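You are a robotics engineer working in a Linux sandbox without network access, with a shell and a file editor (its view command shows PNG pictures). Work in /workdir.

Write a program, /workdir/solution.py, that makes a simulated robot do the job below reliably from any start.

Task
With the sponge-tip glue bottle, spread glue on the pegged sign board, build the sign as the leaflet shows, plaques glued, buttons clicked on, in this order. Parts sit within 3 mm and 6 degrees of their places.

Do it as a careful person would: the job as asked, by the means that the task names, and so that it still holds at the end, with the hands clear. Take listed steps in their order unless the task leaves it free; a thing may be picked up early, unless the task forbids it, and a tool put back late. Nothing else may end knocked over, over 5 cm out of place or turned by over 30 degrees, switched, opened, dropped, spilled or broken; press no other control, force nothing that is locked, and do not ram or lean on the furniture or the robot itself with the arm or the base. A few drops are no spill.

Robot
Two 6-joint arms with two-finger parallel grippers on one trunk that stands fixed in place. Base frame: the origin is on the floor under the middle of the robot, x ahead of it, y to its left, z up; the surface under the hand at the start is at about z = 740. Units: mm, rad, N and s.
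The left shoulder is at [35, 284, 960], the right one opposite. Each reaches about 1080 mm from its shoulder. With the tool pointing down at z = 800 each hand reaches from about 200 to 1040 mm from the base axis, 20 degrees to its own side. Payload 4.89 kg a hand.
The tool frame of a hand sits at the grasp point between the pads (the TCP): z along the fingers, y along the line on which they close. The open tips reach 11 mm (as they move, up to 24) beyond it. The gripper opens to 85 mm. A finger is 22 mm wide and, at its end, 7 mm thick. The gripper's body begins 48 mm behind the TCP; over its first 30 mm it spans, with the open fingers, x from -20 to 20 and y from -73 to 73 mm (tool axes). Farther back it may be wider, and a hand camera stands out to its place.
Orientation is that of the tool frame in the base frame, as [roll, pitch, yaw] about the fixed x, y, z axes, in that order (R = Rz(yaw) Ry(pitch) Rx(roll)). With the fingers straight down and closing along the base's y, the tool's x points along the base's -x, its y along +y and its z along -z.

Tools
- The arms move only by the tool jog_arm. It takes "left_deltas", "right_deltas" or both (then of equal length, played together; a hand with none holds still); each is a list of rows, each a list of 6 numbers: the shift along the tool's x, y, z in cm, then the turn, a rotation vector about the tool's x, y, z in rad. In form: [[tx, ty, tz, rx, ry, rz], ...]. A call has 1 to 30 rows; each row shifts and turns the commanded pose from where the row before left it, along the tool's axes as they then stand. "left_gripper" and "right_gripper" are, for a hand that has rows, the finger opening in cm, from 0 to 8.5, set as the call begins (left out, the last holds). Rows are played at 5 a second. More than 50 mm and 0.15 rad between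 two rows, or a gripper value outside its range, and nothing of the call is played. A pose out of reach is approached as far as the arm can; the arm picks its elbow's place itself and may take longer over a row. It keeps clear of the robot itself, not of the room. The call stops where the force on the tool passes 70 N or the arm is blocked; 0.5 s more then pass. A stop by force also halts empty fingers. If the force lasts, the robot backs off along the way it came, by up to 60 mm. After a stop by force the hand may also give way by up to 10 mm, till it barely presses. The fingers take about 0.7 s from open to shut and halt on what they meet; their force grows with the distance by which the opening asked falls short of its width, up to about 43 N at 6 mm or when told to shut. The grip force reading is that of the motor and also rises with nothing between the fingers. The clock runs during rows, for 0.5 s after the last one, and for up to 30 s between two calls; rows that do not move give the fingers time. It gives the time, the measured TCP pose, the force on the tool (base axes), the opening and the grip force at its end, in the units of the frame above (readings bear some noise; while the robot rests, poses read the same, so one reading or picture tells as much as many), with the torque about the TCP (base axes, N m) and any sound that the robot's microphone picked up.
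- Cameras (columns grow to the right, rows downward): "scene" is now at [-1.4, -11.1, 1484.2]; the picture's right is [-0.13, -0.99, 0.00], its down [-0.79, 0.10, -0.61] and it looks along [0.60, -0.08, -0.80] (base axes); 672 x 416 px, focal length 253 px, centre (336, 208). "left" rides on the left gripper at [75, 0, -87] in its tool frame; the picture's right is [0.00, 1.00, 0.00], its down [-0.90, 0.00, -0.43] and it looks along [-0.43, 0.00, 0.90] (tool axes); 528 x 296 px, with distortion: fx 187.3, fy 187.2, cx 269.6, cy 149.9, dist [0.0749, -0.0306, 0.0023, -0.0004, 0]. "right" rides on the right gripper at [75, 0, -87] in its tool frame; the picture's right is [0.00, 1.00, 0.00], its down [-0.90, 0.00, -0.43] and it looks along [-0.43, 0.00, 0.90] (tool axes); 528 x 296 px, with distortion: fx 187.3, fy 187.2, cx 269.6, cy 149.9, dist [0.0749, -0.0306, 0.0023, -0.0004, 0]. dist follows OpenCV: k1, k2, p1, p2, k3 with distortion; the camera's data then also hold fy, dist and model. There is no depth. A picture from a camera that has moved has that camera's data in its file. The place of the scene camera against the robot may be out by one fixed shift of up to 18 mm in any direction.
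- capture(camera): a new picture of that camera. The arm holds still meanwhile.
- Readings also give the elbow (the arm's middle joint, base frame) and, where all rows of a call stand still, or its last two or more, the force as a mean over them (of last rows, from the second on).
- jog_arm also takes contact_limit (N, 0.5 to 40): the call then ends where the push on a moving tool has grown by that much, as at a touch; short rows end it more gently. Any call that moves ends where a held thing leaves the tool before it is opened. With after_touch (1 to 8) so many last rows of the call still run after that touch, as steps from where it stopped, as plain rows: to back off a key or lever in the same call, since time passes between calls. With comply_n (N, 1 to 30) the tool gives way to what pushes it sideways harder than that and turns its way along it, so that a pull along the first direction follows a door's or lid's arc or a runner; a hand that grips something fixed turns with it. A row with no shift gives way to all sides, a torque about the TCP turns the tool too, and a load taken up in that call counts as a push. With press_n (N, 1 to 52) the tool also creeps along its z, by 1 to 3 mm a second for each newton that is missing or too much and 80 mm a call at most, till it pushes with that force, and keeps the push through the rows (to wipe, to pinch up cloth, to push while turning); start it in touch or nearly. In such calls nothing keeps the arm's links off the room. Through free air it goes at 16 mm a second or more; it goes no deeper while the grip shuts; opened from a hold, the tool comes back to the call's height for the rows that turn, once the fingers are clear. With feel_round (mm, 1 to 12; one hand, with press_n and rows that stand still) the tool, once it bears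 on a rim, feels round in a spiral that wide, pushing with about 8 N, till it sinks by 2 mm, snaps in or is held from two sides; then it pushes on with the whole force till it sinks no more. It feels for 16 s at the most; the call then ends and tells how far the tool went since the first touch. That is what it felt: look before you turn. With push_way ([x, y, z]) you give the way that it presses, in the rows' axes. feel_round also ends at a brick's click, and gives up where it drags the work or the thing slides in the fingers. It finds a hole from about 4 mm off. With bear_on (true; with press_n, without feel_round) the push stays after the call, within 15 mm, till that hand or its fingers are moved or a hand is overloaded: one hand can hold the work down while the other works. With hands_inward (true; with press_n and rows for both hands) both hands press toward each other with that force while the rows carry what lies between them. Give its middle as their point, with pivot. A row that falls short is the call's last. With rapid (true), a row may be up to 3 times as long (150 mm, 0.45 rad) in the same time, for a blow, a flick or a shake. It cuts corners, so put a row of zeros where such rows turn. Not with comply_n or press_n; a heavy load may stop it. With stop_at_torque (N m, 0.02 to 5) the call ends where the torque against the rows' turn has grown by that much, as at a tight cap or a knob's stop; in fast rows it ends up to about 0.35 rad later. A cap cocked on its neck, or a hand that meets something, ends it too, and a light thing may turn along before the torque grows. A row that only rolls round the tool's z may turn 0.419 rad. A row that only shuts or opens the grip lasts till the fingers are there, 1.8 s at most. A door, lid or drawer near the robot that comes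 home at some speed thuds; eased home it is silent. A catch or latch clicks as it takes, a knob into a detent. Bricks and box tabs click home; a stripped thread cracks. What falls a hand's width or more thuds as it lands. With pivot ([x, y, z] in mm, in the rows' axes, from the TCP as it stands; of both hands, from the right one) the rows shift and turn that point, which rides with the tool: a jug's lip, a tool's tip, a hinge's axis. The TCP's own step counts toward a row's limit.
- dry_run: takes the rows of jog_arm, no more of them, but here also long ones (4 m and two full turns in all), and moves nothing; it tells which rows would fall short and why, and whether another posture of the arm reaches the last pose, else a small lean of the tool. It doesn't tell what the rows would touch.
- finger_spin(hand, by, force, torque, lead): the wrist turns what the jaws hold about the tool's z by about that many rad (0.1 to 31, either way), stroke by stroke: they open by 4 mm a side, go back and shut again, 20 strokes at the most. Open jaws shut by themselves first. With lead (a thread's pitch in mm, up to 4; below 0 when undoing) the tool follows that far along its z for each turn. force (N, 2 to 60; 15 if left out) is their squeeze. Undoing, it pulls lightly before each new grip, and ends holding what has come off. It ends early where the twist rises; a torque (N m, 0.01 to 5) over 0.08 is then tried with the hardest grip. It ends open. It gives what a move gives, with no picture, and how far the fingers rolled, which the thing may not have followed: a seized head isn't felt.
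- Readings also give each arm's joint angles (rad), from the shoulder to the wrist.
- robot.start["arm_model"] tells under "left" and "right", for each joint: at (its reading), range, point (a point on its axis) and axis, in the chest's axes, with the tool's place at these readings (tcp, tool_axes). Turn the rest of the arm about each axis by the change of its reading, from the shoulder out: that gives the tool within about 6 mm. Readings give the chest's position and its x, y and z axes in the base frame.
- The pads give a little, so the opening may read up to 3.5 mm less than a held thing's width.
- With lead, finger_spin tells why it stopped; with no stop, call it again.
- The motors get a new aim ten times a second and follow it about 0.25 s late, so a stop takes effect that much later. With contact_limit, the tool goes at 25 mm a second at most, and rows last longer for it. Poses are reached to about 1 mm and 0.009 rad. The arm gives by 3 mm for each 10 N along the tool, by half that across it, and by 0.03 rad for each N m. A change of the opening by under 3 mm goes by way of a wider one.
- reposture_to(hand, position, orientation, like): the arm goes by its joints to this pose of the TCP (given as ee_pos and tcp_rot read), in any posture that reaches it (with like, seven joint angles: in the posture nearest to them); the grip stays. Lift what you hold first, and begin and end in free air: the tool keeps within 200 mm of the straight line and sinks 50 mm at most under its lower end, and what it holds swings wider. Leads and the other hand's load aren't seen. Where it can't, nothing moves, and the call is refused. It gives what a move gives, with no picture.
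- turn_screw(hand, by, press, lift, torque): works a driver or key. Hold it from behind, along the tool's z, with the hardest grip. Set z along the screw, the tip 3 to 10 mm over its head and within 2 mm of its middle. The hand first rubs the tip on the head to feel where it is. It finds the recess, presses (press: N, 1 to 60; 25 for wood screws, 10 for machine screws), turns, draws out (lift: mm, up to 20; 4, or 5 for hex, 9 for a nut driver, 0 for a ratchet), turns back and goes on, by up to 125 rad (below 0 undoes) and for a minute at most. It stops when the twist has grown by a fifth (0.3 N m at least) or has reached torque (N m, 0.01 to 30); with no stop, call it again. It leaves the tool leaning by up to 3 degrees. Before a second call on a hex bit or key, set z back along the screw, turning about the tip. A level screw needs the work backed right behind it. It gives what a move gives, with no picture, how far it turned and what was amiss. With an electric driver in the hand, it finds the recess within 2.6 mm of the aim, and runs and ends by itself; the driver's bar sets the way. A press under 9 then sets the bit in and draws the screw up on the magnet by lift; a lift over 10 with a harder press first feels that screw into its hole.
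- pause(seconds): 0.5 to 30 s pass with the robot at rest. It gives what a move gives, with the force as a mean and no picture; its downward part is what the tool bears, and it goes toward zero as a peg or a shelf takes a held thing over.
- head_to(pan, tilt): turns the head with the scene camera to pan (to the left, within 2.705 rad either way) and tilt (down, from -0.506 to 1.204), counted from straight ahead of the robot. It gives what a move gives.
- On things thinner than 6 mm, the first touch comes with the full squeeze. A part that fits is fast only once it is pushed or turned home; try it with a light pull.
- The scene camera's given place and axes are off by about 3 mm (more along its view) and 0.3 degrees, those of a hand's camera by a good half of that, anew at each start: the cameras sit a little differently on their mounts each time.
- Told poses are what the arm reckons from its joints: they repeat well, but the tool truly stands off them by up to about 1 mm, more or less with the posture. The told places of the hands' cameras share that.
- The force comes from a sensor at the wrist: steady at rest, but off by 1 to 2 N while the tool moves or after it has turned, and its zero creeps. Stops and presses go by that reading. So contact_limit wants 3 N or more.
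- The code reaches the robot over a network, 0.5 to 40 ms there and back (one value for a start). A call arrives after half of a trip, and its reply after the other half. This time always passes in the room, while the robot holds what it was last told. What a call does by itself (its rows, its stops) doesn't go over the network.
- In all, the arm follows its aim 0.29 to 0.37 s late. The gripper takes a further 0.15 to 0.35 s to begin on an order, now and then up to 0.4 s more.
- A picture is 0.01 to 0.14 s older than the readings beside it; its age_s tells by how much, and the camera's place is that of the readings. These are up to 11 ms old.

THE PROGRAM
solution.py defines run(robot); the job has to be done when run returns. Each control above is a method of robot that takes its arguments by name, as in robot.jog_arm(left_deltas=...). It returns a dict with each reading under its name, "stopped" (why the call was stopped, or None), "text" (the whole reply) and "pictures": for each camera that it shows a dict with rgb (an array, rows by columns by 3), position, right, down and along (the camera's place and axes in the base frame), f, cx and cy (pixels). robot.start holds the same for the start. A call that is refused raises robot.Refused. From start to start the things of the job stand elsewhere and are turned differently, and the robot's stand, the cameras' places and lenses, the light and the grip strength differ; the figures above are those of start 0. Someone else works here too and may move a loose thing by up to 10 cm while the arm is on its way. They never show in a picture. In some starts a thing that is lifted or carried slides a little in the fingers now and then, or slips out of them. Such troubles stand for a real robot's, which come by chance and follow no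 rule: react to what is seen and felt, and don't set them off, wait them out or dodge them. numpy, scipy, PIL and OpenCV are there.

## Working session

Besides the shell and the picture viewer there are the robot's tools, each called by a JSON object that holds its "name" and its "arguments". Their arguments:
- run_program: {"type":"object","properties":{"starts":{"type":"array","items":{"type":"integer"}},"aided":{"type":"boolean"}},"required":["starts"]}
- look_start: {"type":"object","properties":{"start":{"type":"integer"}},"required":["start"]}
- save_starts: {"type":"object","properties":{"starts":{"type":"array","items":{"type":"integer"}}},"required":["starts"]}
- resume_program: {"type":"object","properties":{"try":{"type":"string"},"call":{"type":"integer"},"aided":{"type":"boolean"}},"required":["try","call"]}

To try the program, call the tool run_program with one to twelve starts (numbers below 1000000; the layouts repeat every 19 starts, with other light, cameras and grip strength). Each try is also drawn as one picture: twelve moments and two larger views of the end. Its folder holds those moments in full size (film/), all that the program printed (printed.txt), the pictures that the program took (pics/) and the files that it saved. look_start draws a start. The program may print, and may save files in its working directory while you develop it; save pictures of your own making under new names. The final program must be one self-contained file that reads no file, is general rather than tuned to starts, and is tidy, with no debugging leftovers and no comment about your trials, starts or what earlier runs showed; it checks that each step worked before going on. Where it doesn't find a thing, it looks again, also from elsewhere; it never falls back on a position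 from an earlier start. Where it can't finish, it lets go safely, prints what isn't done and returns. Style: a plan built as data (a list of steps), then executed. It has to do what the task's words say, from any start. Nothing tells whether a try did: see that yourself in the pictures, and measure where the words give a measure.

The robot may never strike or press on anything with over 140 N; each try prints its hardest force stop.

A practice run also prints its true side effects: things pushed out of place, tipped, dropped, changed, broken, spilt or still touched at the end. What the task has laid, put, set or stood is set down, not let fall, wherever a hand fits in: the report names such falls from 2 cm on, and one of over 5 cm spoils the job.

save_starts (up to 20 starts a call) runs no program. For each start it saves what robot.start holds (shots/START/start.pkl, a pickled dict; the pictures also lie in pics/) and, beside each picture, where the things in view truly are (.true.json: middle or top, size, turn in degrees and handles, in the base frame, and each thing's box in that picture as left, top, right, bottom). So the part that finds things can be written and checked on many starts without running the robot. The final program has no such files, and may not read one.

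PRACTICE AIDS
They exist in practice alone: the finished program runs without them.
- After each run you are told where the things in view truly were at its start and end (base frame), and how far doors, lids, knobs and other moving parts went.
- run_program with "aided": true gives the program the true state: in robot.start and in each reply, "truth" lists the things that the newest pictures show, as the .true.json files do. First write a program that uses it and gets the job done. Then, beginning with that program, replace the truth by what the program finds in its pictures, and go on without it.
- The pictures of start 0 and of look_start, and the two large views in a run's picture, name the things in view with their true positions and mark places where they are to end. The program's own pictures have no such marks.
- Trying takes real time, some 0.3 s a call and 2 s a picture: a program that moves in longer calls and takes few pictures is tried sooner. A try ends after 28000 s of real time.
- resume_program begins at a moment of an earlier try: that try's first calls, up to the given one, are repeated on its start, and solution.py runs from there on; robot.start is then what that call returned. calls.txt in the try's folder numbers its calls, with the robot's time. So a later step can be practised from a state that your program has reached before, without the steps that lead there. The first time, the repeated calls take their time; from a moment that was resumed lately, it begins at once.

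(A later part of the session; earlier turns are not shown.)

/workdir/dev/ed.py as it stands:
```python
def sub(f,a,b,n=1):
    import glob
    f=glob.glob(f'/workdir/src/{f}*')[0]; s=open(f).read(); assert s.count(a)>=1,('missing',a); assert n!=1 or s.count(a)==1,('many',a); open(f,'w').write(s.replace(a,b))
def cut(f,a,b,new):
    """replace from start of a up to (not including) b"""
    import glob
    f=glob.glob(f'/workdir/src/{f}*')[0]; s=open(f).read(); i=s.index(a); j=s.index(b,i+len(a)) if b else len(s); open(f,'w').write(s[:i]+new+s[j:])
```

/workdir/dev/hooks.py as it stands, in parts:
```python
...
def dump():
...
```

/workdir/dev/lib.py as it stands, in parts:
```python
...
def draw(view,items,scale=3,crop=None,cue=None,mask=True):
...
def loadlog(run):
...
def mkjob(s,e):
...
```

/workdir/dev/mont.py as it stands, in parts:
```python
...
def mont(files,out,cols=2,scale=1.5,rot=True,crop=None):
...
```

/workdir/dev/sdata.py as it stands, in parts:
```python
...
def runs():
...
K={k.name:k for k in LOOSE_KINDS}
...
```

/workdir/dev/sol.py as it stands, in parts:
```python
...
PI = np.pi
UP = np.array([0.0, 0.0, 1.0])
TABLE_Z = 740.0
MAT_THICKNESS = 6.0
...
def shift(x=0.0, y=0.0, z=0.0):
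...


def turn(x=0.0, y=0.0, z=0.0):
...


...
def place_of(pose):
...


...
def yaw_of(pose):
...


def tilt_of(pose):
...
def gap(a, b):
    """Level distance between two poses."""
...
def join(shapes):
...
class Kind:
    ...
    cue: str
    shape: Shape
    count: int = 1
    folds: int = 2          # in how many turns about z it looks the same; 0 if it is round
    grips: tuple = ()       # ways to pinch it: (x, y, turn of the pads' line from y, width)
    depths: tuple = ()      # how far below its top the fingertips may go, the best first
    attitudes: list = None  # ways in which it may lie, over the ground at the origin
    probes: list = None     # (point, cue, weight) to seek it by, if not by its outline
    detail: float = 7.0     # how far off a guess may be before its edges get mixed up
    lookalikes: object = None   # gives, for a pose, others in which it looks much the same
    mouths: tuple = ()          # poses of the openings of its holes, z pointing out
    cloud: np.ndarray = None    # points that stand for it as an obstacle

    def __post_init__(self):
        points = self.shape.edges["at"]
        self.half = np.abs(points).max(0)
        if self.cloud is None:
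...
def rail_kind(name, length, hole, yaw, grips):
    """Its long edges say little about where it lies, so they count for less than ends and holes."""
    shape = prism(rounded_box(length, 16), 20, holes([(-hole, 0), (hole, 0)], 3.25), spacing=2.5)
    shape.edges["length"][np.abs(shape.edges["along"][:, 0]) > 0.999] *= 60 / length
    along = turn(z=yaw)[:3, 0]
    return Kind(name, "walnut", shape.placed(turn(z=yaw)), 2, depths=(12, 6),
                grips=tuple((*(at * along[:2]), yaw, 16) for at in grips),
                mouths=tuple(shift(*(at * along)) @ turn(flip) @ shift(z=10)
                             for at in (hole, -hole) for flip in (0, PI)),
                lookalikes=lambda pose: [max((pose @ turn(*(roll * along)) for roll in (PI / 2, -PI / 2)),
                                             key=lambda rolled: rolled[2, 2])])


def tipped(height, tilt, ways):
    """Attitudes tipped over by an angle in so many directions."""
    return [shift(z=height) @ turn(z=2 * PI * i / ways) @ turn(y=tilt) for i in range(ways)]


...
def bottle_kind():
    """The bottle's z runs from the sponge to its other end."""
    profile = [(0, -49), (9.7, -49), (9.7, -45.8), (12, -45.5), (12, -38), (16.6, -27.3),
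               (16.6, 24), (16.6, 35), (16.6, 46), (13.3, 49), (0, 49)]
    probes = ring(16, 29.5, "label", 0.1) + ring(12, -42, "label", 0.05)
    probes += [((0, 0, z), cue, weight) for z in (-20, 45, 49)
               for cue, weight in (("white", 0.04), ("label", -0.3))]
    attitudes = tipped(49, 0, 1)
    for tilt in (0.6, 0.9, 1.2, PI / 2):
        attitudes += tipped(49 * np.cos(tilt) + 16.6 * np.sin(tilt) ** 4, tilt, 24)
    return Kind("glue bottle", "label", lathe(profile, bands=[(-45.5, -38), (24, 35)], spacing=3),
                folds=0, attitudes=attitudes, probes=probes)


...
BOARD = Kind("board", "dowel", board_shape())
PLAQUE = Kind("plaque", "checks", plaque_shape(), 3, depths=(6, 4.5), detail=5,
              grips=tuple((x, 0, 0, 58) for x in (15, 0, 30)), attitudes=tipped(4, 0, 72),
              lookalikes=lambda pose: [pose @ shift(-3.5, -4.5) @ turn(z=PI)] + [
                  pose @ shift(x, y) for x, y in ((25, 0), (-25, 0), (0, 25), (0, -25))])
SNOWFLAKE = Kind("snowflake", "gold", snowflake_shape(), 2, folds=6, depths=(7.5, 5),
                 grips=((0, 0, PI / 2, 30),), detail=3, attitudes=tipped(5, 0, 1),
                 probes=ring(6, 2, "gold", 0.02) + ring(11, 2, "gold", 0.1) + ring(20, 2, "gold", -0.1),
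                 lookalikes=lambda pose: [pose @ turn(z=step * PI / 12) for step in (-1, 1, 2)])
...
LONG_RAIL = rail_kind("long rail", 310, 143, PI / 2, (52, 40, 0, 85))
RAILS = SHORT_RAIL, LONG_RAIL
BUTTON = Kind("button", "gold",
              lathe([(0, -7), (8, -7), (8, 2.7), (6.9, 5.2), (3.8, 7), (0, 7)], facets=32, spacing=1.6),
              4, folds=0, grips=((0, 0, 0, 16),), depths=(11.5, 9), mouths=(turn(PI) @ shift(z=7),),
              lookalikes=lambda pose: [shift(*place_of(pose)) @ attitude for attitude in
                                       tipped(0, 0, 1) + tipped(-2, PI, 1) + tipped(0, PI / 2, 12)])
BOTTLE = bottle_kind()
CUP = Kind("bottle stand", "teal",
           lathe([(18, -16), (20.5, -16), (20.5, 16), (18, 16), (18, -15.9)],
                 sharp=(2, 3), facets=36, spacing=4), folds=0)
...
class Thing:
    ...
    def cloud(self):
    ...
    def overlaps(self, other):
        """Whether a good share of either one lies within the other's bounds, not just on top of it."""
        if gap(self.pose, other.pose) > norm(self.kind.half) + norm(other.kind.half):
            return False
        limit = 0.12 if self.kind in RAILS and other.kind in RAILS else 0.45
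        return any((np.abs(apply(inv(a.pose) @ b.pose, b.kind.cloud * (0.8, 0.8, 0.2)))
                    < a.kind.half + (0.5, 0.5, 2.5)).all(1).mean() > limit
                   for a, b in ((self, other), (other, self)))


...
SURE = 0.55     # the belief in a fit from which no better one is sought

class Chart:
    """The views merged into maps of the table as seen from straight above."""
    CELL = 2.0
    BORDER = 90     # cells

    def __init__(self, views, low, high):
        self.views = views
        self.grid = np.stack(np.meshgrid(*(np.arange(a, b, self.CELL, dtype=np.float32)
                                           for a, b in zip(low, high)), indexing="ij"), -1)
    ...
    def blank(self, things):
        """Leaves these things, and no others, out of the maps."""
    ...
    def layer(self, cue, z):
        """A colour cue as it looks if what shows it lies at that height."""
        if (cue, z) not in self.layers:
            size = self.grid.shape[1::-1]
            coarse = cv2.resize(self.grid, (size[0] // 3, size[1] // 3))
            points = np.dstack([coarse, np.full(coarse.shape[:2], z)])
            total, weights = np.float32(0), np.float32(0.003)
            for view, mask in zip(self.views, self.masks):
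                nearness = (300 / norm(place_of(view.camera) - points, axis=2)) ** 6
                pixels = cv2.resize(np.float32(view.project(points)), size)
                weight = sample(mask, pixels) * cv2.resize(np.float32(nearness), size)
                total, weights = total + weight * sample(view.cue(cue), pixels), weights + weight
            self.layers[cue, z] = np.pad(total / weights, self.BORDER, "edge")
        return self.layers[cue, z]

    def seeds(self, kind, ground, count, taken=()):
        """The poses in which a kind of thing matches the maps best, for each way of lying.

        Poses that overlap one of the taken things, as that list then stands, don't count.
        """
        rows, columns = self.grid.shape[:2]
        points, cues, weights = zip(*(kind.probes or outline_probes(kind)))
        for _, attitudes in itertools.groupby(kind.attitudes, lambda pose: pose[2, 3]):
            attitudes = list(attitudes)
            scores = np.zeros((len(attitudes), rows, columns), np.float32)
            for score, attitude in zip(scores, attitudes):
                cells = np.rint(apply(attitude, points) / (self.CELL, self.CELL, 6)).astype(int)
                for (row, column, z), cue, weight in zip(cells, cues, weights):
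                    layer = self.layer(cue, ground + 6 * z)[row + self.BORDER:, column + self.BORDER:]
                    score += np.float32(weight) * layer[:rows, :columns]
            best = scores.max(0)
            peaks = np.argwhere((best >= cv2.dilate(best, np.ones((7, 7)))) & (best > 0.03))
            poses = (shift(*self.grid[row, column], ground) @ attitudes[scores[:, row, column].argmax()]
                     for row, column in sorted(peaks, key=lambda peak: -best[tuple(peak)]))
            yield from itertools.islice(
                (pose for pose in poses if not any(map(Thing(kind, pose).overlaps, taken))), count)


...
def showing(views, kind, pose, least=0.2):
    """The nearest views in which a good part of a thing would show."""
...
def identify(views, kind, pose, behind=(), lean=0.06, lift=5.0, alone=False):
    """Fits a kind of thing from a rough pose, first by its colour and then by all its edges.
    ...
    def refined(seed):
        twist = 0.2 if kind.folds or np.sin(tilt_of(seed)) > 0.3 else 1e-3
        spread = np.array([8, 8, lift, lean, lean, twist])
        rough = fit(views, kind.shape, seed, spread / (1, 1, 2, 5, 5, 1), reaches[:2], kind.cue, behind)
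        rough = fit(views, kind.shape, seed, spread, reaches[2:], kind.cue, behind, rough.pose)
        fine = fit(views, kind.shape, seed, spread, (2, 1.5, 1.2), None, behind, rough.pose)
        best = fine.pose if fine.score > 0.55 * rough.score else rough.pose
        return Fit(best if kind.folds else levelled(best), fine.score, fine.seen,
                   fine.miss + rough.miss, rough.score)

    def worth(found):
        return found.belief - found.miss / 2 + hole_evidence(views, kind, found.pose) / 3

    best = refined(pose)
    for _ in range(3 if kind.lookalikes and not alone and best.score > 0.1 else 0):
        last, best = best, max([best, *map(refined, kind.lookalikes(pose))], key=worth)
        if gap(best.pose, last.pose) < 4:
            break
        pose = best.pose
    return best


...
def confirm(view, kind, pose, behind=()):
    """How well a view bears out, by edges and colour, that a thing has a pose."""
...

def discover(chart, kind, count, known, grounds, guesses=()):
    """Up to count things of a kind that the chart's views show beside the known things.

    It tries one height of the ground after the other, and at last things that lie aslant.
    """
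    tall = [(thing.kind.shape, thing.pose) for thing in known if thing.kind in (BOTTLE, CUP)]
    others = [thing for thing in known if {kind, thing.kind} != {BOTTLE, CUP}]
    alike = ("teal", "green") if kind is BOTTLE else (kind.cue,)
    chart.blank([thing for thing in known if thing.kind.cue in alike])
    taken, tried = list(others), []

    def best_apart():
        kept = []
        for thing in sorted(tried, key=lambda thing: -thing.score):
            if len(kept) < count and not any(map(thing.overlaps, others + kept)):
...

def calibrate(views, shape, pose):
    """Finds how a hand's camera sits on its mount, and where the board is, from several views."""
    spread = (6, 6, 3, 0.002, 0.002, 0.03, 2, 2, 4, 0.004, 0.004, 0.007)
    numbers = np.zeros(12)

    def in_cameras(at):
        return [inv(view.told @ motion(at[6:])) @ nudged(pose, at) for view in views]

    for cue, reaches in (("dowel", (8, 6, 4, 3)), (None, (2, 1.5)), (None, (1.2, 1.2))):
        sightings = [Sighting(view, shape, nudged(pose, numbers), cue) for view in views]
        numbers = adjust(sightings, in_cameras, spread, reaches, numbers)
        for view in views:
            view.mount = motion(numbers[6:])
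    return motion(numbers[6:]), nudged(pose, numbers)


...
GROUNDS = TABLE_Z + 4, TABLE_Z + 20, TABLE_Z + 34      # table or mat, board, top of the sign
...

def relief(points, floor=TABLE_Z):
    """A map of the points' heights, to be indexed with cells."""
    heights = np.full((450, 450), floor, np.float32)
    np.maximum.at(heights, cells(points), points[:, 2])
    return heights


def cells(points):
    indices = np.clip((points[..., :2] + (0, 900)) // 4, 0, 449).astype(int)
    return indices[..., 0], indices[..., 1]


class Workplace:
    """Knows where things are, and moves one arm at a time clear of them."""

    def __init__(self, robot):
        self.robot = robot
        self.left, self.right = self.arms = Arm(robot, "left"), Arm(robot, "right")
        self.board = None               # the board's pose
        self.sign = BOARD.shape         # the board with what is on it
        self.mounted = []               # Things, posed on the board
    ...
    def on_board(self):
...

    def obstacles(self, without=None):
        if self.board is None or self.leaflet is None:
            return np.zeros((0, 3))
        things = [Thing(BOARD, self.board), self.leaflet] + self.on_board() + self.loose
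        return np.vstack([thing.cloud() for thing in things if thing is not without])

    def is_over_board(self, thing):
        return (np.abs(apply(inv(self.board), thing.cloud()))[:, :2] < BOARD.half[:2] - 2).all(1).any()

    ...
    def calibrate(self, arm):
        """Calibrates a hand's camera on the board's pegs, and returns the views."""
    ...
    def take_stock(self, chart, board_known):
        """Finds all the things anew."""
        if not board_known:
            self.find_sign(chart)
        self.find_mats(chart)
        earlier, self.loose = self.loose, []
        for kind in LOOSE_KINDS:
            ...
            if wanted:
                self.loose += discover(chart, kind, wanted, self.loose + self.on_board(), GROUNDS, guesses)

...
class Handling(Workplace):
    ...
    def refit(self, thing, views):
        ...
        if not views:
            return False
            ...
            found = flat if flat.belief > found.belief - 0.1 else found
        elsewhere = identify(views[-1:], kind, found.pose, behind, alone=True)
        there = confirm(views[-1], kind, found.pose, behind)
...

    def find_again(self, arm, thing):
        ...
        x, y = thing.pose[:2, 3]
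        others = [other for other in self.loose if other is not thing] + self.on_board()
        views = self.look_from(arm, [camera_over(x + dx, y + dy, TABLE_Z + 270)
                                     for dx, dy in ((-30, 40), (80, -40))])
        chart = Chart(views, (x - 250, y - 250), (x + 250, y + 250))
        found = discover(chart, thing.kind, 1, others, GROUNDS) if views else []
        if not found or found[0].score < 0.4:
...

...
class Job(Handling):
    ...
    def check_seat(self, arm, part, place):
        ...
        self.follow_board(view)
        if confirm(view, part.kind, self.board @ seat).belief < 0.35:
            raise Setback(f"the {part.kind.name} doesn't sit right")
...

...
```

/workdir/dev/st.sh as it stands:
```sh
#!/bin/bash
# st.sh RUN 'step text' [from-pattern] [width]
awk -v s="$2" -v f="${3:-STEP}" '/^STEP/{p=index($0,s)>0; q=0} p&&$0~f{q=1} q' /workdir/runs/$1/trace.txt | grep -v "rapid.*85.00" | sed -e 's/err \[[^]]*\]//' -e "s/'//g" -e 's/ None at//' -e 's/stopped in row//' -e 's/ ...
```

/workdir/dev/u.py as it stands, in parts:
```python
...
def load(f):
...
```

```bash
cd /workdir && cat > /tmp/e.py <<'EOF'
from ed import *
sub('40','''    return Kind(name, "walnut",''','''
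    def lookalikes(pose):
        on_side = max((pose @ turn(*(roll * along)) for roll in (PI / 2, -PI / 2)), key=lambda lie: lie[2, 2])
        return [on_side] + [pose @ shift(*(by * along)) for by in (12, -12, 26, -26)]

    return Kind(name, "walnut",''')
cut('40','''                             for at in (hole, -hole) for flip in (0, PI)),''','def tipped','''                             for at in (hole, -hole) for flip in (0, PI)), lookalikes=lookalikes)


''')
sub('50','and best.score > 0.1 else','and best.belief > 0.2 else')
cut('70','def relief(','class Workplace','')
sub('50','class Chart:','''def relief(points, floor=TABLE_Z):
    """A map of the points' heights, to be indexed with cells."""
    heights = np.full((450, 450), floor, np.float32)
    np.maximum.at(heights, cells(points), points[:, 2])
    return heights


def cells(points):
    indices = np.clip((points[..., :2] + (0, 900)) // 4, 0, 449).astype(int)
    return indices[..., 0], indices[..., 1]


class Chart:''')
sub('50','''                cells = np.rint(''','''                spots = np.rint(''')
sub('50','in zip(cells, cues, weights)','in zip(spots, cues, weights)')
cut('50','    others = [thing for thing in known if {kind','def calibrate(','''    others = [thing for thing in known if thing.kind is not BOARD and {kind, thing.kind} != {BOTTLE, CUP}]
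    support = cv2.dilate(relief(np.vstack([UP] + [thing.cloud() for thing in known]), TABLE_Z + MAT_THICKNESS),
                         np.ones((5, 5)))
    alike = ("teal", "green") if kind is BOTTLE else (kind.cue,)
    chart.blank([thing for thing in known if thing.kind.cue in alike])
    taken, tried = list(others), []

    def best_apart(least):
        kept = []
        for thing in sorted(tried, key=lambda thing: -thing.score):
            if len(kept) < count and thing.score > least and not any(map(thing.overlaps, others + kept)):
                kept.append(thing)
        return kept

    def try_out(seeds, lean, doubt=0.0):
        for seed in seeds:
            if len(best_apart(SURE if doubt else 0.7)) == count:
                break
            found = identify(chart.views, kind, seed, tall, lean)
            thing = Thing(kind, found.pose, found.belief - doubt)
            if (thing.cloud()[:, 2] - support[cells(thing.cloud())]).min() < 12:
                tried.append(thing)
                taken.extend([thing] if found.belief > SURE else [])

    try_out(guesses, 0.06)
    try_out(chart.seeds(kind, grounds[0], 6 + 4 * count, taken), 0.15 if kind is SNOWFLAKE else 0.06)
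    for ground in grounds[1:]:
        try_out(chart.seeds(kind, ground, 6, taken), 0.15, doubt=0.03)
    for thing in best_apart(0.1) if kind.grips and kind.folds else ():
        place, level = shift(*place_of(thing.pose)), turn(z=yaw_of(thing.pose))
        try_out([place @ turn(tilt * np.cos(way), tilt * np.sin(way)) @ level for tilt in (0.45, 1.4)
                 for way in np.arange(7) * 2 * PI / 7 if thing.score < SURE], 0.25, doubt=0.08)
    return best_apart(0.3)


''')
sub('70','''                self.loose += discover(chart, kind, wanted, self.loose + self.on_board(), GROUNDS, guesses)''','''                self.loose += discover(chart, kind, wanted, self.things(), GROUNDS, guesses)''')
cut('70','    def obstacles(self','    def is_over_board','''    def things(self, without=None):
        return [thing for thing in [Thing(BOARD, self.board)] + self.on_board() + self.loose
                if thing is not without]

    def obstacles(self, without=None):
        if self.leaflet is None:
            return np.zeros((0, 3))
        return np.vstack([thing.cloud() for thing in [self.leaflet] + self.things(without)])

''')
sub('80','''        others = [other for other in self.loose if other is not thing] + self.on_board()
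''','')
sub('80','discover(chart, thing.kind, 1, others, GROUNDS)','discover(chart, thing.kind, 1, self.things(thing), GROUNDS)')
EOF
./py /tmp/e.py; OMP_NUM_THREADS=1 ./py dev/seval.py first | grep -v 'N21  | $' | cut -c1-200
for d in runs/020*; do awk -v d=${d#runs/} '/DROP|left the tool/{f=1} /^SURVEY/{if(f)printf "%s#%d ", d, n; f=0; n++} /FAILED/{exit}' $d/trace.txt; done > dev/dropsurveys.txt; wc -w dev/dropsurveys.txt
```

```text
015_start0#0 23s N21  | 0.49t1
018_start1#0 27s N21  | 0.49t20
017_start6#0 25s N21  | 0.47t91
011_start7#0 7s N21 long rail d7 t0/3 s0.58 | 
019_start17#0 31s N21  | 0.43t20
020_start20#0 28s N21  | 0.47t18
020_start27#0 24s N21 long rail d5 t0/0 s0.60 | 
020_start36#0 24s N21  | 0.46t19 0.38t6
020_start37#0 27s N20 glue bottle d999 t0/0 s0.00 | 0.41t19 0.45t89
38 dev/dropsurveys.txt
```

```bash
cd /workdir && OMP_NUM_THREADS=1 ./py dev/seval.py $(cat dev/dropsurveys.txt) | cut -c10-200
```

```text
20#1 19s N21  | 
20#2 14s N21  | 
23#1 18s N21  | 
23#2 11s N21  | 
23#4 12s N21  | 
23#6 11s N21  | 
23#7 11s N21  | 
23#8 1s N21  | 
24#1 19s N21  | 
24#2 17s N21  | 
24#3 18s N21  | 
24#6 16s N21  | 
24#7 7s N21  | 0.84t8NEW[688.   6. 780.]
25#1 20s N21  | 
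27#1 24s N21 green H d153 t0/95 s0.33 | 
27#3 30s N20 green H d170 t0/1 s0.35; green O d465 t0/2 s0.31 | 
27#5 24s N21  | 0.47t30NEW[409. -89. 764.]
27#9 18s N21  | 
27#10 13s N21  | 
29#1 20s N21  | 0.47t20
29#2 19s N21  | 
29#3 17s N21 green H d30 t0/0 s1.00; long rail d5 t0/0 s0.60 | 
29#5 9s N21 green H d30 t0/0 s1.00 | 
32#2 20s N20 glue bottle d999 t0/0 s0.00 | 
32#3 21s N21  | 
32#4 16s N21  | 
32#5 10s N20 glue bottle d999 t0/0 s0.00 | 
32#6 7s N20 glue bottle d999 t0/0 s0.00 | 0.76t2NEW[529.  52. 781.]
33#2 20s N21  | 
33#3 16s N21  | 
36#1 26s N21  | 
36#2 26s N21  | 0.48t19 0.33t20
36#3 18s N21  | 
36#4 16s N21  | 
36#6 7s N21  | 
37#2 26s N21  | 
37#3 24s N21  | 0.47t1
37#4 21s N20 glue bottle d999 t0/0 s0.00; snowflake d6 t90/89 s0.51 | 0.51t89NEW[ 310. -246.  749.] 0.65t1NEW[ 389. -235.  755.] 0.38t89NEW[ 315. -190.  747.]
```

```bash
cd /workdir && cat > /tmp/a.py <<'EOF'
from sdata import *
ims=[]
for run,n in (('020_start32',2),('020_start32',5),('020_start37',4)):
    s=int(run[9:]); V,L=loadlog(run); e=[e for k,e in L if k=='survey'][n]; j=mkjob(s,e); vs=V[e['views'][0]:e['views'][1]]
    t=[t for v in vs for t in v.c['truth'] if 'glue' in t['name']][0]; P=shift(*t['centre'])
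    ch=Chart(vs,j.middle-(260,600),j.middle+(340,600)); ch.blank([x for x in j.things() if x.kind.cue in('teal','green')])
    print(t['centre'],[(np.rint(place_of(p)-t['centre']).tolist(),round(tilt_of(p),1)) for p in ch.seeds(BOTTLE,744,10) if gap(p,P)<25])
    f=identify(vs,BOTTLE,P); print(f.score,f.colour,f.seen,f.belief)
    ims+=[draw(v,[(BOTTLE.shape,f.pose)],3,(400,300)) for v in showing(vs,BOTTLE,P)]
mont(ims,'v/a.png',3,1)
EOF
./py /tmp/a.py
```

```text
[459.0, -208.0, 795.0] []
0.7831348111118959 0.22418077068327233 2.6916689571552226 0.4190033001110656
[459.0, -208.0, 795.0] []
0.8263546641142361 0.23822328207982862 2.6972950545619545 0.4436856096914432
[340.0, -235.0, 795.0] [([-4.0, 3.0, -2.0], np.float64(0.0)), ([4.0, -1.0, -2.0], np.float64(0.0)), ([10.0, -13.0, -2.0], np.float64(0.0)), ([-6.0, 15.0, -2.0], np.float64(0.0)), ([-22.0, -7.0, -9.0], np.float64(0.6)), ([-12.0, 9.0, -9.0], np.float64(0.6)), ([14.0, 1.0, -9.0], np.float64(0.6)), ([-2.0, -17.0, -9.0], np.float64(0.6)), ([14.0, -15.0, -9.0], np.float64(0.6)), ([10.0, -13.0, -14.0], np.float64(0.9)), ([18.0, -1.0, -14.0], np.float64(0.9)), ([-4.0, -23.0, -14.0], np.float64(0.9)), ([-10.0, 11.0, -14.0], np.float64(0.9)), ([14.0, 5.0, -21.0], np.float64(1.2)), ([-18.0, -15.0, -34.0], np.float64(1.6)), ([-8.0, 9.0, -34.0], np.float64(1.6))]
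0.664379038237316 0.13902559820822075 1.2487049810010689 0.30391724733543046
```

View /workdir/v/a.png

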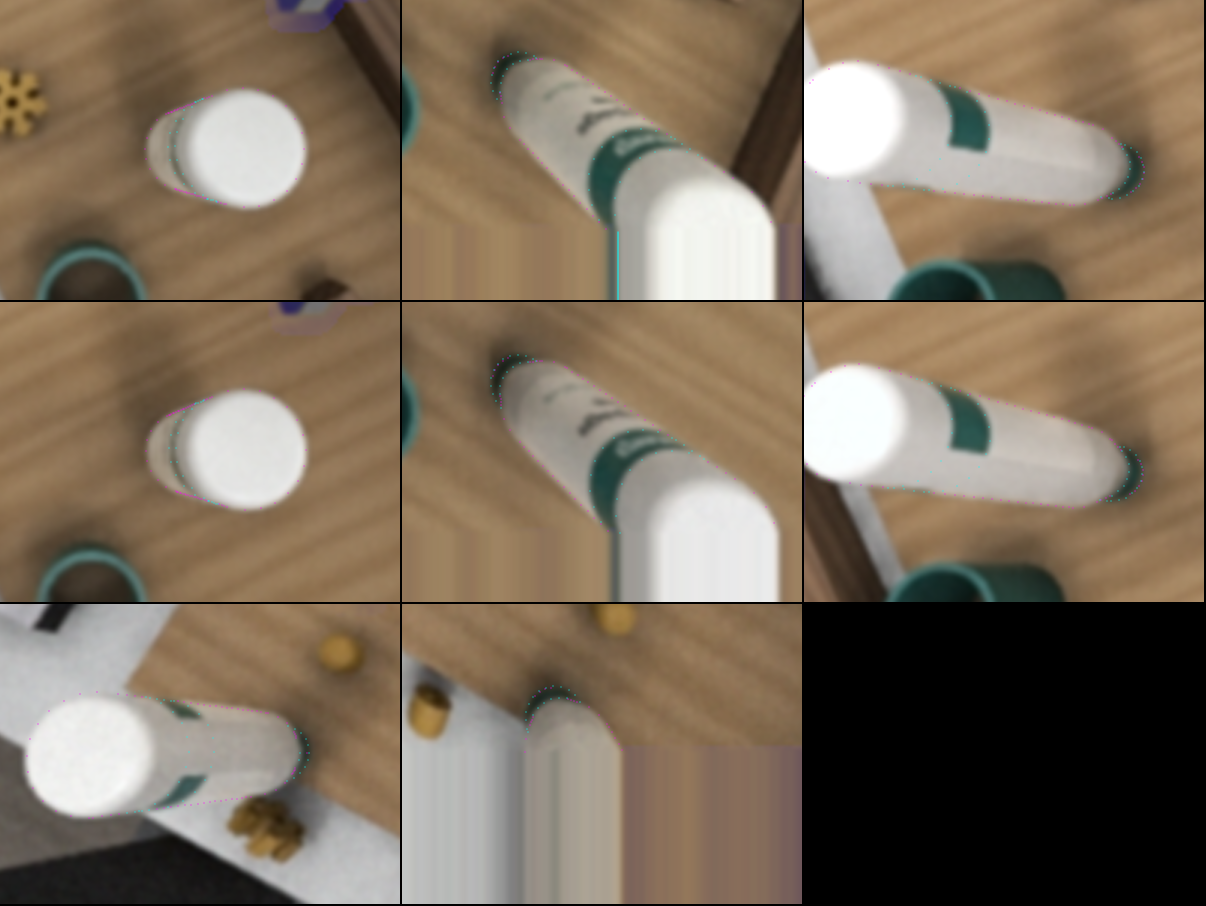

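```bash
cd /workdir && cat > /tmp/e.py <<'EOF'
from ed import *
sub('50','''            for view, mask in zip(self.views, self.masks):
                nearness = (300 / norm(place_of(view.camera) - points, axis=2)) ** 6''','''            power = 1 if cue == "label" else 6      # the label doesn't show from straight above
            for view, mask in zip(self.views, self.masks):
                nearness = (300 / norm(place_of(view.camera) - points, axis=2)) ** power''')
sub('50','fine.miss + rough.miss, rough.score)','fine.miss + rough.miss, min(rough.score / kind.tint, 1))')
sub('40','''    detail: float = 7.0 ''','''    tint: float = 1.0       # how much of its colour's outline can be expected to show
    detail: float = 7.0 ''')
sub('40','folds=0, attitudes=attitudes, probes=probes)','folds=0, attitudes=attitudes, probes=probes, tint=0.5)')
EOF
./py /tmp/e.py; cat > /tmp/a.py <<'EOF'
from sdata import *
from multiprocessing import Pool
def one(a):
    run,n=a; s=int(run[9:]); V,L=loadlog(run); e=dict([e for k,e in L if k=='survey'][n]); e.setdefault('mats',None); j=mkjob(s,e); vs=V[e['views'][0]:e['views'][1]]
    t=[t for v in vs for t in v.c['truth'] if 'glue' in t['name']][0]; P=shift(*t['centre'])
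    ch=Chart(vs,j.middle-(260,600),j.middle+(340,600)); kn=[x for x in j.things() if x.kind not in (BOTTLE,BUTTON,SNOWFLAKE)]
    f=discover(ch,BOTTLE,1,kn,GROUNDS)
    if not f: return f'{s}#{n} NONE'
    g=discover(ch,BOTTLE,1,kn+f,GROUNDS[:1])
    return f"{s}#{n} d{norm(place_of(f[0].pose)-t['centre']):.0f} {f[0].score:.2f}/{g[0].score if g else 0:.2f}"
A=[(r,0) for r in runs().values()]+[('020_start32',i) for i in (1,2,3,5,6)]+[('020_start37',i) for i in (1,2,4)]
with Pool(2) as p: print('; '.join(p.map(one,A)))
EOF
OMP_NUM_THREADS=1 ./py /tmp/a.py
```

```text
0#0 d1 0.75/0.53; 1#0 d1 0.67/0.00; 2#0 d5 0.61/0.00; 3#0 d1 0.82/0.74; 4#0 d1 0.88/0.00; 5#0 d1 0.81/0.34; 6#0 d2 0.74/0.43; 7#0 d1 0.86/0.00; 8#0 d1 0.62/0.00; 9#0 d5 0.61/0.00; 11#0 d1 0.69/0.31; 13#0 d1 0.45/0.00; 15#0 d1 0.68/0.00; 16#0 d1 0.72/0.00; 17#0 d1 0.70/0.00; 18#0 d1 0.68/0.00; 19#0 d5 0.61/0.47; 20#0 d4 0.48/0.41; 23#0 d1 0.78/0.00; 24#0 d1 0.80/0.37; 25#0 d13 0.56/0.44; 27#0 d1 0.58/0.00; 29#0 d1 0.73/0.00; 31#0 d1 0.78/0.59; 32#0 d1 0.47/0.00; 33#0 d1 0.79/0.00; 36#0 d2 0.72/0.00; 37#0 d1 0.47/0.00; 32#1 d1 0.46/0.00; 32#2 d1 0.59/0.00; 32#3 d1 0.66/0.00; 32#5 d1 0.61/0.00; 32#6 d1 0.61/0.00; 37#1 d2 0.42/0.00; 37#2 d2 0.70/0.00; 37#4 d2 0.42/0.00
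```

```bash
cd /workdir && sed -i 's/tint=0.5)/tint=0.75)/' src/40*; OMP_NUM_THREADS=1 ./py /tmp/a.py
cat > dev/reval.py <<'EOF'
# false-accept test of refit: the last view shows the thing displaced
from sdata import *
from multiprocessing import Pool
import copy
def one(run):
    s=int(run.split('start')[1]); V,L=loadlog(run); rng=np.random.default_rng(s); out=[]; st=None
    for k,e in L:
        if k=='step' and e['board'] is not None: st=dict(e); st.setdefault('mats',np.zeros((0,3)))
        if k=='refit' and e['ok'] and len(e['views'])==3:
            kind=K[e['kind']]; v=V[e['views'][-1]]; P=e['after']
            if kind not in (BUTTON,SNOWFLAKE) and not any(norm(place_of(P)-t['centre'])<3 for t in v.c['truth']): continue
            j=mkjob(s,st); behind=[(x.kind.shape,x.pose) for x in j.loose if x.kind in (BOTTLE,CUP) and x.kind is not kind]
            for trial in range(4):
                D=np.eye(4)
                if trial:
                    a=rng.uniform(0,2*PI); r=rng.uniform(12,60)
                    if trial>1: a=yaw_of(P)+(PI/2 if kind is LONG_RAIL else 0)+rng.normal()*.06+PI*rng.integers(2)
                    if trial>2: r=rng.normal(25 if kind is PLAQUE else 30.5,1)
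                    D=shift(r*np.cos(a),r*np.sin(a))
                Q=D@P; el=identify([v],kind,Q,behind); th=confirm(v,kind,Q,behind)
                out.append((kind.name,trial,th.belief,th.score,el.belief,el.score,gap(el.pose,Q),s,v.index))
    return out
R=[r for r in runs().values() if r>='019']
with Pool(2) as p: O=sum(p.map(one,R),[])
pickle.dump(O,open('/tmp/reval.pkl','wb'))
EOF
OMP_NUM_THREADS=1 ./py dev/reval.py; cat > /tmp/b.py <<'EOF'
import pickle,numpy as np
np.set_printoptions(precision=2,suppress=True,linewidth=170)
O=pickle.load(open('/tmp/reval.pkl','rb'))
for k in sorted({o[0] for o in O}):
    A=np.array([o[1:] for o in O if o[0]==k]); T=A[A[:,0]==0]
    old=(A[:,1]>=.3)&(A[:,2]>=A[:,4]-.25); new=old&~((A[:,5]>3)&(A[:,3]>A[:,1]+.1))
    print(k,len(T),'true belief',np.percentile(T[:,1],[0,5,50]),'gain',np.sort((T[:,3]-T[:,1])*(T[:,5]>3))[-2:],'accept',[(round(old[A[:,0]==t].mean(),2).item(),round(new[A[:,0]==t].mean(),2).item()) for t in range(4)],np.sort(A[new&(A[:,0]>0),1])[-4:])
EOF
./py /tmp/b.py
```

```text
0#0 d1 0.74/0.45; 1#0 d1 0.54/0.00; 2#0 d1 0.55/0.00; 3#0 d1 0.70/0.61; 4#0 d1 0.73/0.00; 5#0 d1 0.66/0.00; 6#0 d2 0.74/0.35; 7#0 d1 0.81/0.00; 8#0 d1 0.51/0.00; 9#0 d1 0.51/0.00; 11#0 d1 0.56/0.00; 13#0 d1 0.36/0.00; 15#0 d1 0.55/0.00; 16#0 d1 0.59/0.00; 17#0 d1 0.57/0.00; 18#0 d1 0.56/0.00; 19#0 d1 0.81/0.42; 20#0 d4 0.39/0.33; 23#0 d1 0.65/0.00; 24#0 d1 0.66/0.30; 25#0 d1 0.81/0.55; 27#0 d1 0.48/0.00; 29#0 d1 0.65/0.00; 31#0 d1 0.71/0.48; 32#0 d1 0.38/0.00; 33#0 d1 0.67/0.00; 36#0 d2 0.59/0.00; 37#0 d1 0.38/0.00; 32#1 d1 0.38/0.00; 32#2 d1 0.48/0.00; 32#3 d1 0.54/0.00; 32#5 d1 0.50/0.00; 32#6 d1 0.49/0.00; 37#1 d2 0.34/0.00; 37#2 d2 0.69/0.00; 37#4 d2 0.35/0.00
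button 98 true belief [0.2  0.4  0.62] gain [0.   0.29] accept [(0.98, 0.98), (0.0, 0.0), (0.0, 0.0), (0.0, 0.0)] []
glue bottle 16 true belief [0.59 0.59 0.73] gain [0. 0.] accept [(1.0, 1.0), (0.0, 0.0), (0.06, 0.06), (0.0, 0.0)] [0.42]
green H 17 true belief [0.56 0.61 0.7 ] gain [0. 0.] accept [(1.0, 1.0), (0.06, 0.06), (0.0, 0.0), (0.0, 0.0)] [0.33]
green O 21 true belief [0.52 0.53 0.73] gain [0. 0.] accept [(1.0, 1.0), (0.0, 0.0), (0.0, 0.0), (0.0, 0.0)] []
long rail 41 true belief [0.5  0.53 0.65] gain [0.09 0.11] accept [(1.0, 0.98), (0.05, 0.02), (0.29, 0.17), (0.39, 0.17)] [0.72 0.77 0.8  0.83]
plaque 69 true belief [0.68 0.71 0.79] gain [ 0. -0.] accept [(1.0, 1.0), (0.12, 0.1), (0.41, 0.23), (0.67, 0.12)] [0.77 0.77 0.78 0.79]
red H 42 true belief [0.63 0.72 0.83] gain [0. 0.] accept [(1.0, 1.0), (0.0, 0.0), (0.0, 0.0), (0.0, 0.0)] []
red O 45 true belief [0.34 0.7  0.83] gain [0. 0.] accept [(1.0, 1.0), (0.0, 0.0), (0.0, 0.0), (0.0, 0.0)] []
short rail 39 true belief [0.37 0.51 0.7 ] gain [0.   0.11] accept [(0.97, 0.95), (0.0, 0.0), (0.05, 0.05), (0.0, 0.0)] [0.37 0.7 ]
snowflake 43 true belief [0.54 0.58 0.64] gain [0. 0.] accept [(1.0, 1.0), (0.0, 0.0), (0.0, 0.0), (0.0, 0.0)] []
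```

```bash
cd /workdir && cat > /tmp/e.py <<'EOF'
from ed import *
sub('50','def discover(','''def shows(view, kind, pose, behind=()):
    """Whether a view shows a thing at a pose, and not rather beside it."""
    there, best = confirm(view, kind, pose, behind), identify([view], kind, pose, behind)
    lead = best.belief - there.belief
    return there.belief > 0.33 and not (gap(best.pose, pose) > 3 and lead > 0.12)


def discover(''')
cut('80','        elsewhere = identify(views[-1:]','            return False\n        thing.pose = found.pose','''        if not shows(views[-1], kind, found.pose, behind):
''')
sub('90','if confirm(view, part.kind, self.board @ seat).belief < 0.35:','if not shows(view, part.kind, self.board @ seat):')
EOF
./py /tmp/e.py; cat > /tmp/a.py <<'EOF'
from sdata import *
from multiprocessing import Pool
def one(run):
    V,L=loadlog(run); out=[]
    for k,e in L:
        if k=='seat':
            n,p=e['mounted'][-1]; P=e['board']@p; v=V[e['view']]; a=confirm(v,K[n],P); b=identify([v],K[n],P)
            out.append((n,a.belief,(b.belief-a.belief)*(gap(b.pose,P)>3),gap(b.pose,P),run,v.index))
    return out
with Pool(2) as p: O=sum(p.map(one,[r for r in runs().values() if r>='019']),[])
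for n in K:
    A=np.array([o[1:4] for o in O if o[0]==n])
    if len(A): print(n,len(A),np.sort(A[:,0])[:4],np.sort(A[:,1])[-4:])
print([o for o in O if o[2]>.12])
EOF
OMP_NUM_THREADS=1 ./py /tmp/a.py
```

```text
long rail 26 [0.53 0.53 0.58 0.61] [0.14 0.14 0.14 0.15]
short rail 31 [0.6  0.69 0.73 0.73] [0.01 0.11 0.16 0.22]
plaque 55 [0.67 0.71 0.73 0.73] [0. 0. 0. 0.]
red H 35 [0.77 0.77 0.78 0.78] [0. 0. 0. 0.]
red O 33 [0.67 0.68 0.7  0.7 ] [0. 0. 0. 0.]
green H 18 [0.36 0.61 0.73 0.73] [0.   0.   0.   0.43]
green O 16 [0.54 0.64 0.65 0.66] [0. 0. 0. 0.]
snowflake 35 [0.55 0.62 0.63 0.64] [0. 0. 0. 0.]
button 39 [0.6  0.7  0.72 0.73] [0. 0. 0. 0.]
[('long rail', np.float64(0.7185914910863461), np.float64(0.12333467576614199), np.float64(25.998711915121724), '019_start11', 114), ('long rail', np.float64(0.68729829524908), np.float64(0.140626708328926), np.float64(38.007711602835855), '019_start16', 116), ('long rail', np.float64(0.6883748510149537), np.float64(0.1504060511083436), np.float64(26.013170959768182), '020_start23', 196), ('long rail', np.float64(0.612205026639967), np.float64(0.1419193016979703), np.float64(25.967202555374733), '020_start25', 241), ('green H', np.float64(0.3590475873499708), np.float64(0.42743717175553275), np.float64(30.240196501389075), '020_start29', 97), ('short rail', np.float64(0.7369070175530911), np.float64(0.21874770798277965), np.float64(3.5123173081317427), '020_start32', 135), ('long rail', np.float64(0.7399320155382941), np.float64(0.1431940049931575), np.float64(38.00331823048862), '020_start32', 163), ('short rail', np.float64(0.7938144455999162), np.float64(0.16151919953836158), np.float64(3.732755076354681), '020_start37', 237), ('long rail', np.float64(0.7301677291315966), np.float64(0.13032794626455813), np.float64(26.026316291933508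), '020_start37', 247), ('long rail', np.float64(0.7674968370366474), np.float64(0.13348087880962423), np.float64(37.99975494358552), '020_start37', 275)]
```

```bash
cd /workdir && cat > /tmp/e.py <<'EOF'
from ed import *
sub('50','''    lead = best.belief - there.belief
    return there.belief > 0.33 and not (gap(best.pose, pose) > 3 and lead > 0.12)''','''    rival = best.belief - (0.25 if kind in RAILS else 0.12) if gap(best.pose, pose) > 3 else 0
    return there.belief > max(rival, 0.33)''')
EOF
./py /tmp/e.py; dev/st.sh 020_start25 'spread' 'SURVEY' 150 | head -14 | cut -c1-150; dev/st.sh 020_start36 'red O 3' 'SURVEY' 150 | grep -v '^ \.' | head -16 | cut -c1-150;  dev/st.sh 020_start29 'red O 1' 'SURVEY' 150 | grep -v '^ \.' | head -14 | cut -c1-150; dev/st.sh 020_start36 'plaque 3' STEP 150 | grep 'press_n\|refit\|choose' | head -12
```

```text
SURVEY 25 35 board [491.49 -39.39 754.33] leaf [ 720.3 -135.12 740.33] 0.69 long rail 0.61; long rail 0.56; short rail 0.67; short rail 0.66; plaque 0
NOW found sponge-tip glue bottle [ 45. 121. 16.] tilt 90 d 1.91 view 35
 choose right [612.91 -83.86 771.24] merit -8.23 hold [-11.02 6.37 5.17] w 33 tilt 38.99 room -1.52
 . 140.60 l 9 {rapid: True} [ 478.3 363.7 1289.7] F [-0.2, -0.9, -0.3] w 85.10 
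 refit glue bottle [35, 36] True [0.66 0.74 0.74 0.74] col 1.00 moved [ -1.1 0.79 -0.48 -31.96 15.44 0.63] z 770.77 tilt 90.65 90.65
 choose right [611.81 -83.07 770.77] merit -8.52 hold [-11.02 6.37 5.17] w 33 tilt 37.61 room -1.81
 . 148.00 r 6 {rapid: True} 38.00 at [608.6 -74.9 834.7] F [-1.0, -0.5, 4.3] w 38.10 
 refit glue bottle [35, 36, 37] True [0.64 0.61 0.59 0.59] col 1.00 moved [-0.09 -0.13 0.09 -0.13 0.06 2.17] z 770.86 tilt 90.66 90.66
 . 151.00 r 2 {} [608.5 -75.4 831.2] F [0.0, -0.7, 3.9] w 38.10 settle x2
 . 154.20 r 13 {contact_limit: 6} [609.2 -74.9 788. ] F [0.0, 0.0, 0.8] w 38.10 13 : TOUCH 
 . 155.50 r 1 {} 0 at [608.5 -74.7 787.9] F [-2.0, 1.3, 0.3] w 33.70 
 . 156.50 r 2 {} [608.7 -74.8 797.9] F [0.1, 0.6, -0.3] w 33.20 
 DO put_aside
SETBACK there is no room for the glue bottle view 37 [0.61 0.59 0.59] [execute, spread_glue, take, put_aside]
SURVEY 154 164 board [385.51 -44.72 753.19] leaf [612.45 -39.57 740.79] 0.74 long rail 0.62; long rail 0.60; short rail 0.69; short rail 0.69; red O 0
NOW found drilled red o letter [ 20. -77. 21.] tilt 17 d 2.97 view 164
 choose left [308.76 -64.99 771.13] merit -1.05 hold [-5.27 0. 21.37] w 48 tilt 19.65 room 9.11
 refit red O [164, 165] True [0.83 0.9 0.9 0.8 ] col 1.00 moved [ -0.13 0.18 1.75 60.95 213.82 43.83] z 772.88 tilt 16.71 16.71
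 choose left [308.63 -64.81 772.88] merit -1.11 hold [ 0. 0. 22.44] w 44 tilt 16.71 room 35.47
 refit red O [164, 165, 166] True [0.83 0.79 0.79 0.78] col 1.00 moved [0.04 0.17 0.07 9.57 6.97 6.18] z 772.95 tilt 17.33 17.33
 DO put_aside
SETBACK there is no room for the red O view 166 [0.79 0.79 0.78] [mount, fetch, take, put_aside]
 DO put_aside
SURVEY 167 177 board [385.3 -44.76 753.19] leaf [612.45 -39.57 740.79] 0.74 long rail 0.71; long rail 0.65; short rail 0.71; short rail 0.70; red O 0.
 choose left [324.25 99.37 751.62] merit 8.77 hold [ 0. 0. 19.31] w 48 tilt 0.07 room 51.37
 refit red O [177, 178] True [0.73 0.72 0.74 0.74 0.88] col 1.00 moved [-0.15 0.22 -0.13 -1.27 0.22 6.56] z 751.49 tilt 1.10 0.00
 choose left [324.1 99.59 751.49] merit 8.77 hold [ 0. 0. 19.31] w 48 tilt 0.00 room 51.38
 refit red O [177, 178, 179] True [0.74 0.74 0.78 0.77 0.78] col 1.00 moved [-0.17 0.09 -0. 0. -0. -4.45] z 751.49 tilt 0.38 0.00
 load red O 180 [0.92 0.89] change [-0.61 -0.1 0.07 0.43 -0.32 -1.84] loose [-0.97 -0.12 0.55 4.62 -8.69 0.57]
 board 180 0.69 0.68 [-0.04 0.44 0.25]
SURVEY 115 125 board [590.75 -38.69 754.32] leaf [821.55 -78.73 740.17] 0.88 long rail 0.61; long rail 0.52; short rail 0.81; short rail 0.62; red O 0
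NOW found drilled red o letter [-86. 90. 3.] tilt 32 d 4.71 view 125
NOW LOST drilled green h letter [-57. -0. 14.] tilt 0 d 29.70 view 125
NOW LOST long frame rail [366. 8. 2.] tilt 0 d 13.58 view 125
 choose left [680.74 45.74 752.47] merit 6.30 hold [ 5.27 -0. 21.37] w 48 tilt 26.81 room 14.93
 refit red O [125, 126] True [0.75 0.79 0.78 0.76] col 1.00 moved [ 0.01 1.6 4.39 -331.85 10.36 -9.93] z 756.86 tilt 31.50 31.50
 choose left [680.74 47.34 756.86] merit -1.03 hold [ 0.49 -0.01 8.77] w 47.95 tilt 0.00 room 0.75
 refit red O [125, 126, 127] True [0.78 0.8 0.79 0.79] col 1.00 moved [ -0.04 0.07 0.26 -11.17 0.23 3.21] z 757.12 tilt 32.14 32.14
 DO tip_over
SETBACK there is no room to turn the red O over view 127 [0.8 0.79 0.79] [execute, mount, fetch, tip_over]
 DO put_aside
SURVEY 128 138 board [590.64 -38.65 754.32] leaf [821.55 -78.73 740.17] 0.88 long rail 0.64; long rail 0.57; short rail 0.77; short rail 0.70; red O 0
NOW LOST drilled green h letter [-57. 0. 14.] tilt 0 d 29.65 view 138
 choose left [680.46 135.93 752.35] merit 8.23 hold [ 0. 0. 19.31] w 48 tilt 0.45 room 27.29
 refit plaque [58, 59, 60] True [0.6 0.55 0.55 0.88] col 1.00 moved [-0.1 0.21 0.23 -6.4 2.27 2.28] z 747.93 tilt 5.96 5.96
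 . 289.10 l 14 {press_n: 8} [236.7 315.2 778.4] F [-0.5, 2.9, 8.1] w 0.00 
 refit plaque [63, 64, 65] True [0.64 0.61 0.61 0.81] col 1.00 moved [-0.19 -0.11 0.2 -2.85 -0.96 -1.82] z 747.92 tilt 6.32 6.32
 . 311.10 l 28 {press_n: 8} [300.7 278.8 771.6] F [-4.6, 1.4, 11.9] w 0.00 
 refit plaque [68, 69, 70] True [0.67 0.59 0.58 0.87] col 1.00 moved [-0.11 -0.01 0.43 -0.5 -4.81 -0.06] z 749.30 tilt 8.53 8.53
 . 333.50 l 27 {press_n: 8} [320.7 268.1 771.5] F [-4.3, 3.3, 8.8] w 0.00 
 refit plaque [73, 74, 75] True [0.69 0.6 0.59 0.88] col 1.00 moved [-0.22 -0.32 -0.13 1.03 0.33 -0.87] z 749.46 tilt 8.71 8.71
 . 355.70 l 27 {press_n: 8} [341.7 274.9 771.7] F [-3.0, 1.2, 7.7] w 0.00 
 choose right [289.64 290.69 749.38] merit 7.41 hold [15. 0. 17.37] w 58 tilt 0.04 room 40.97
 refit plaque [78, 79] True [0.68 0.68 0.67 0.67 0.86] col 1.00 moved [ 0.76 -0.25 0.12 0.11 0.72 -1.96] z 749.50 tilt 0.25 0.00
 choose right [290.4 290.44 749.5 ] merit 7.44 hold [15. 0. 17.37] w 58 tilt 0.00 room 41.16
 refit plaque [78, 79, 80] True [0.67 0.67 0.67 0.67 0.86] col 1.00 moved [-0.08 -0.15 -0. 0. -0. 0.15] z 749.49 tilt 0.12 0.00
```

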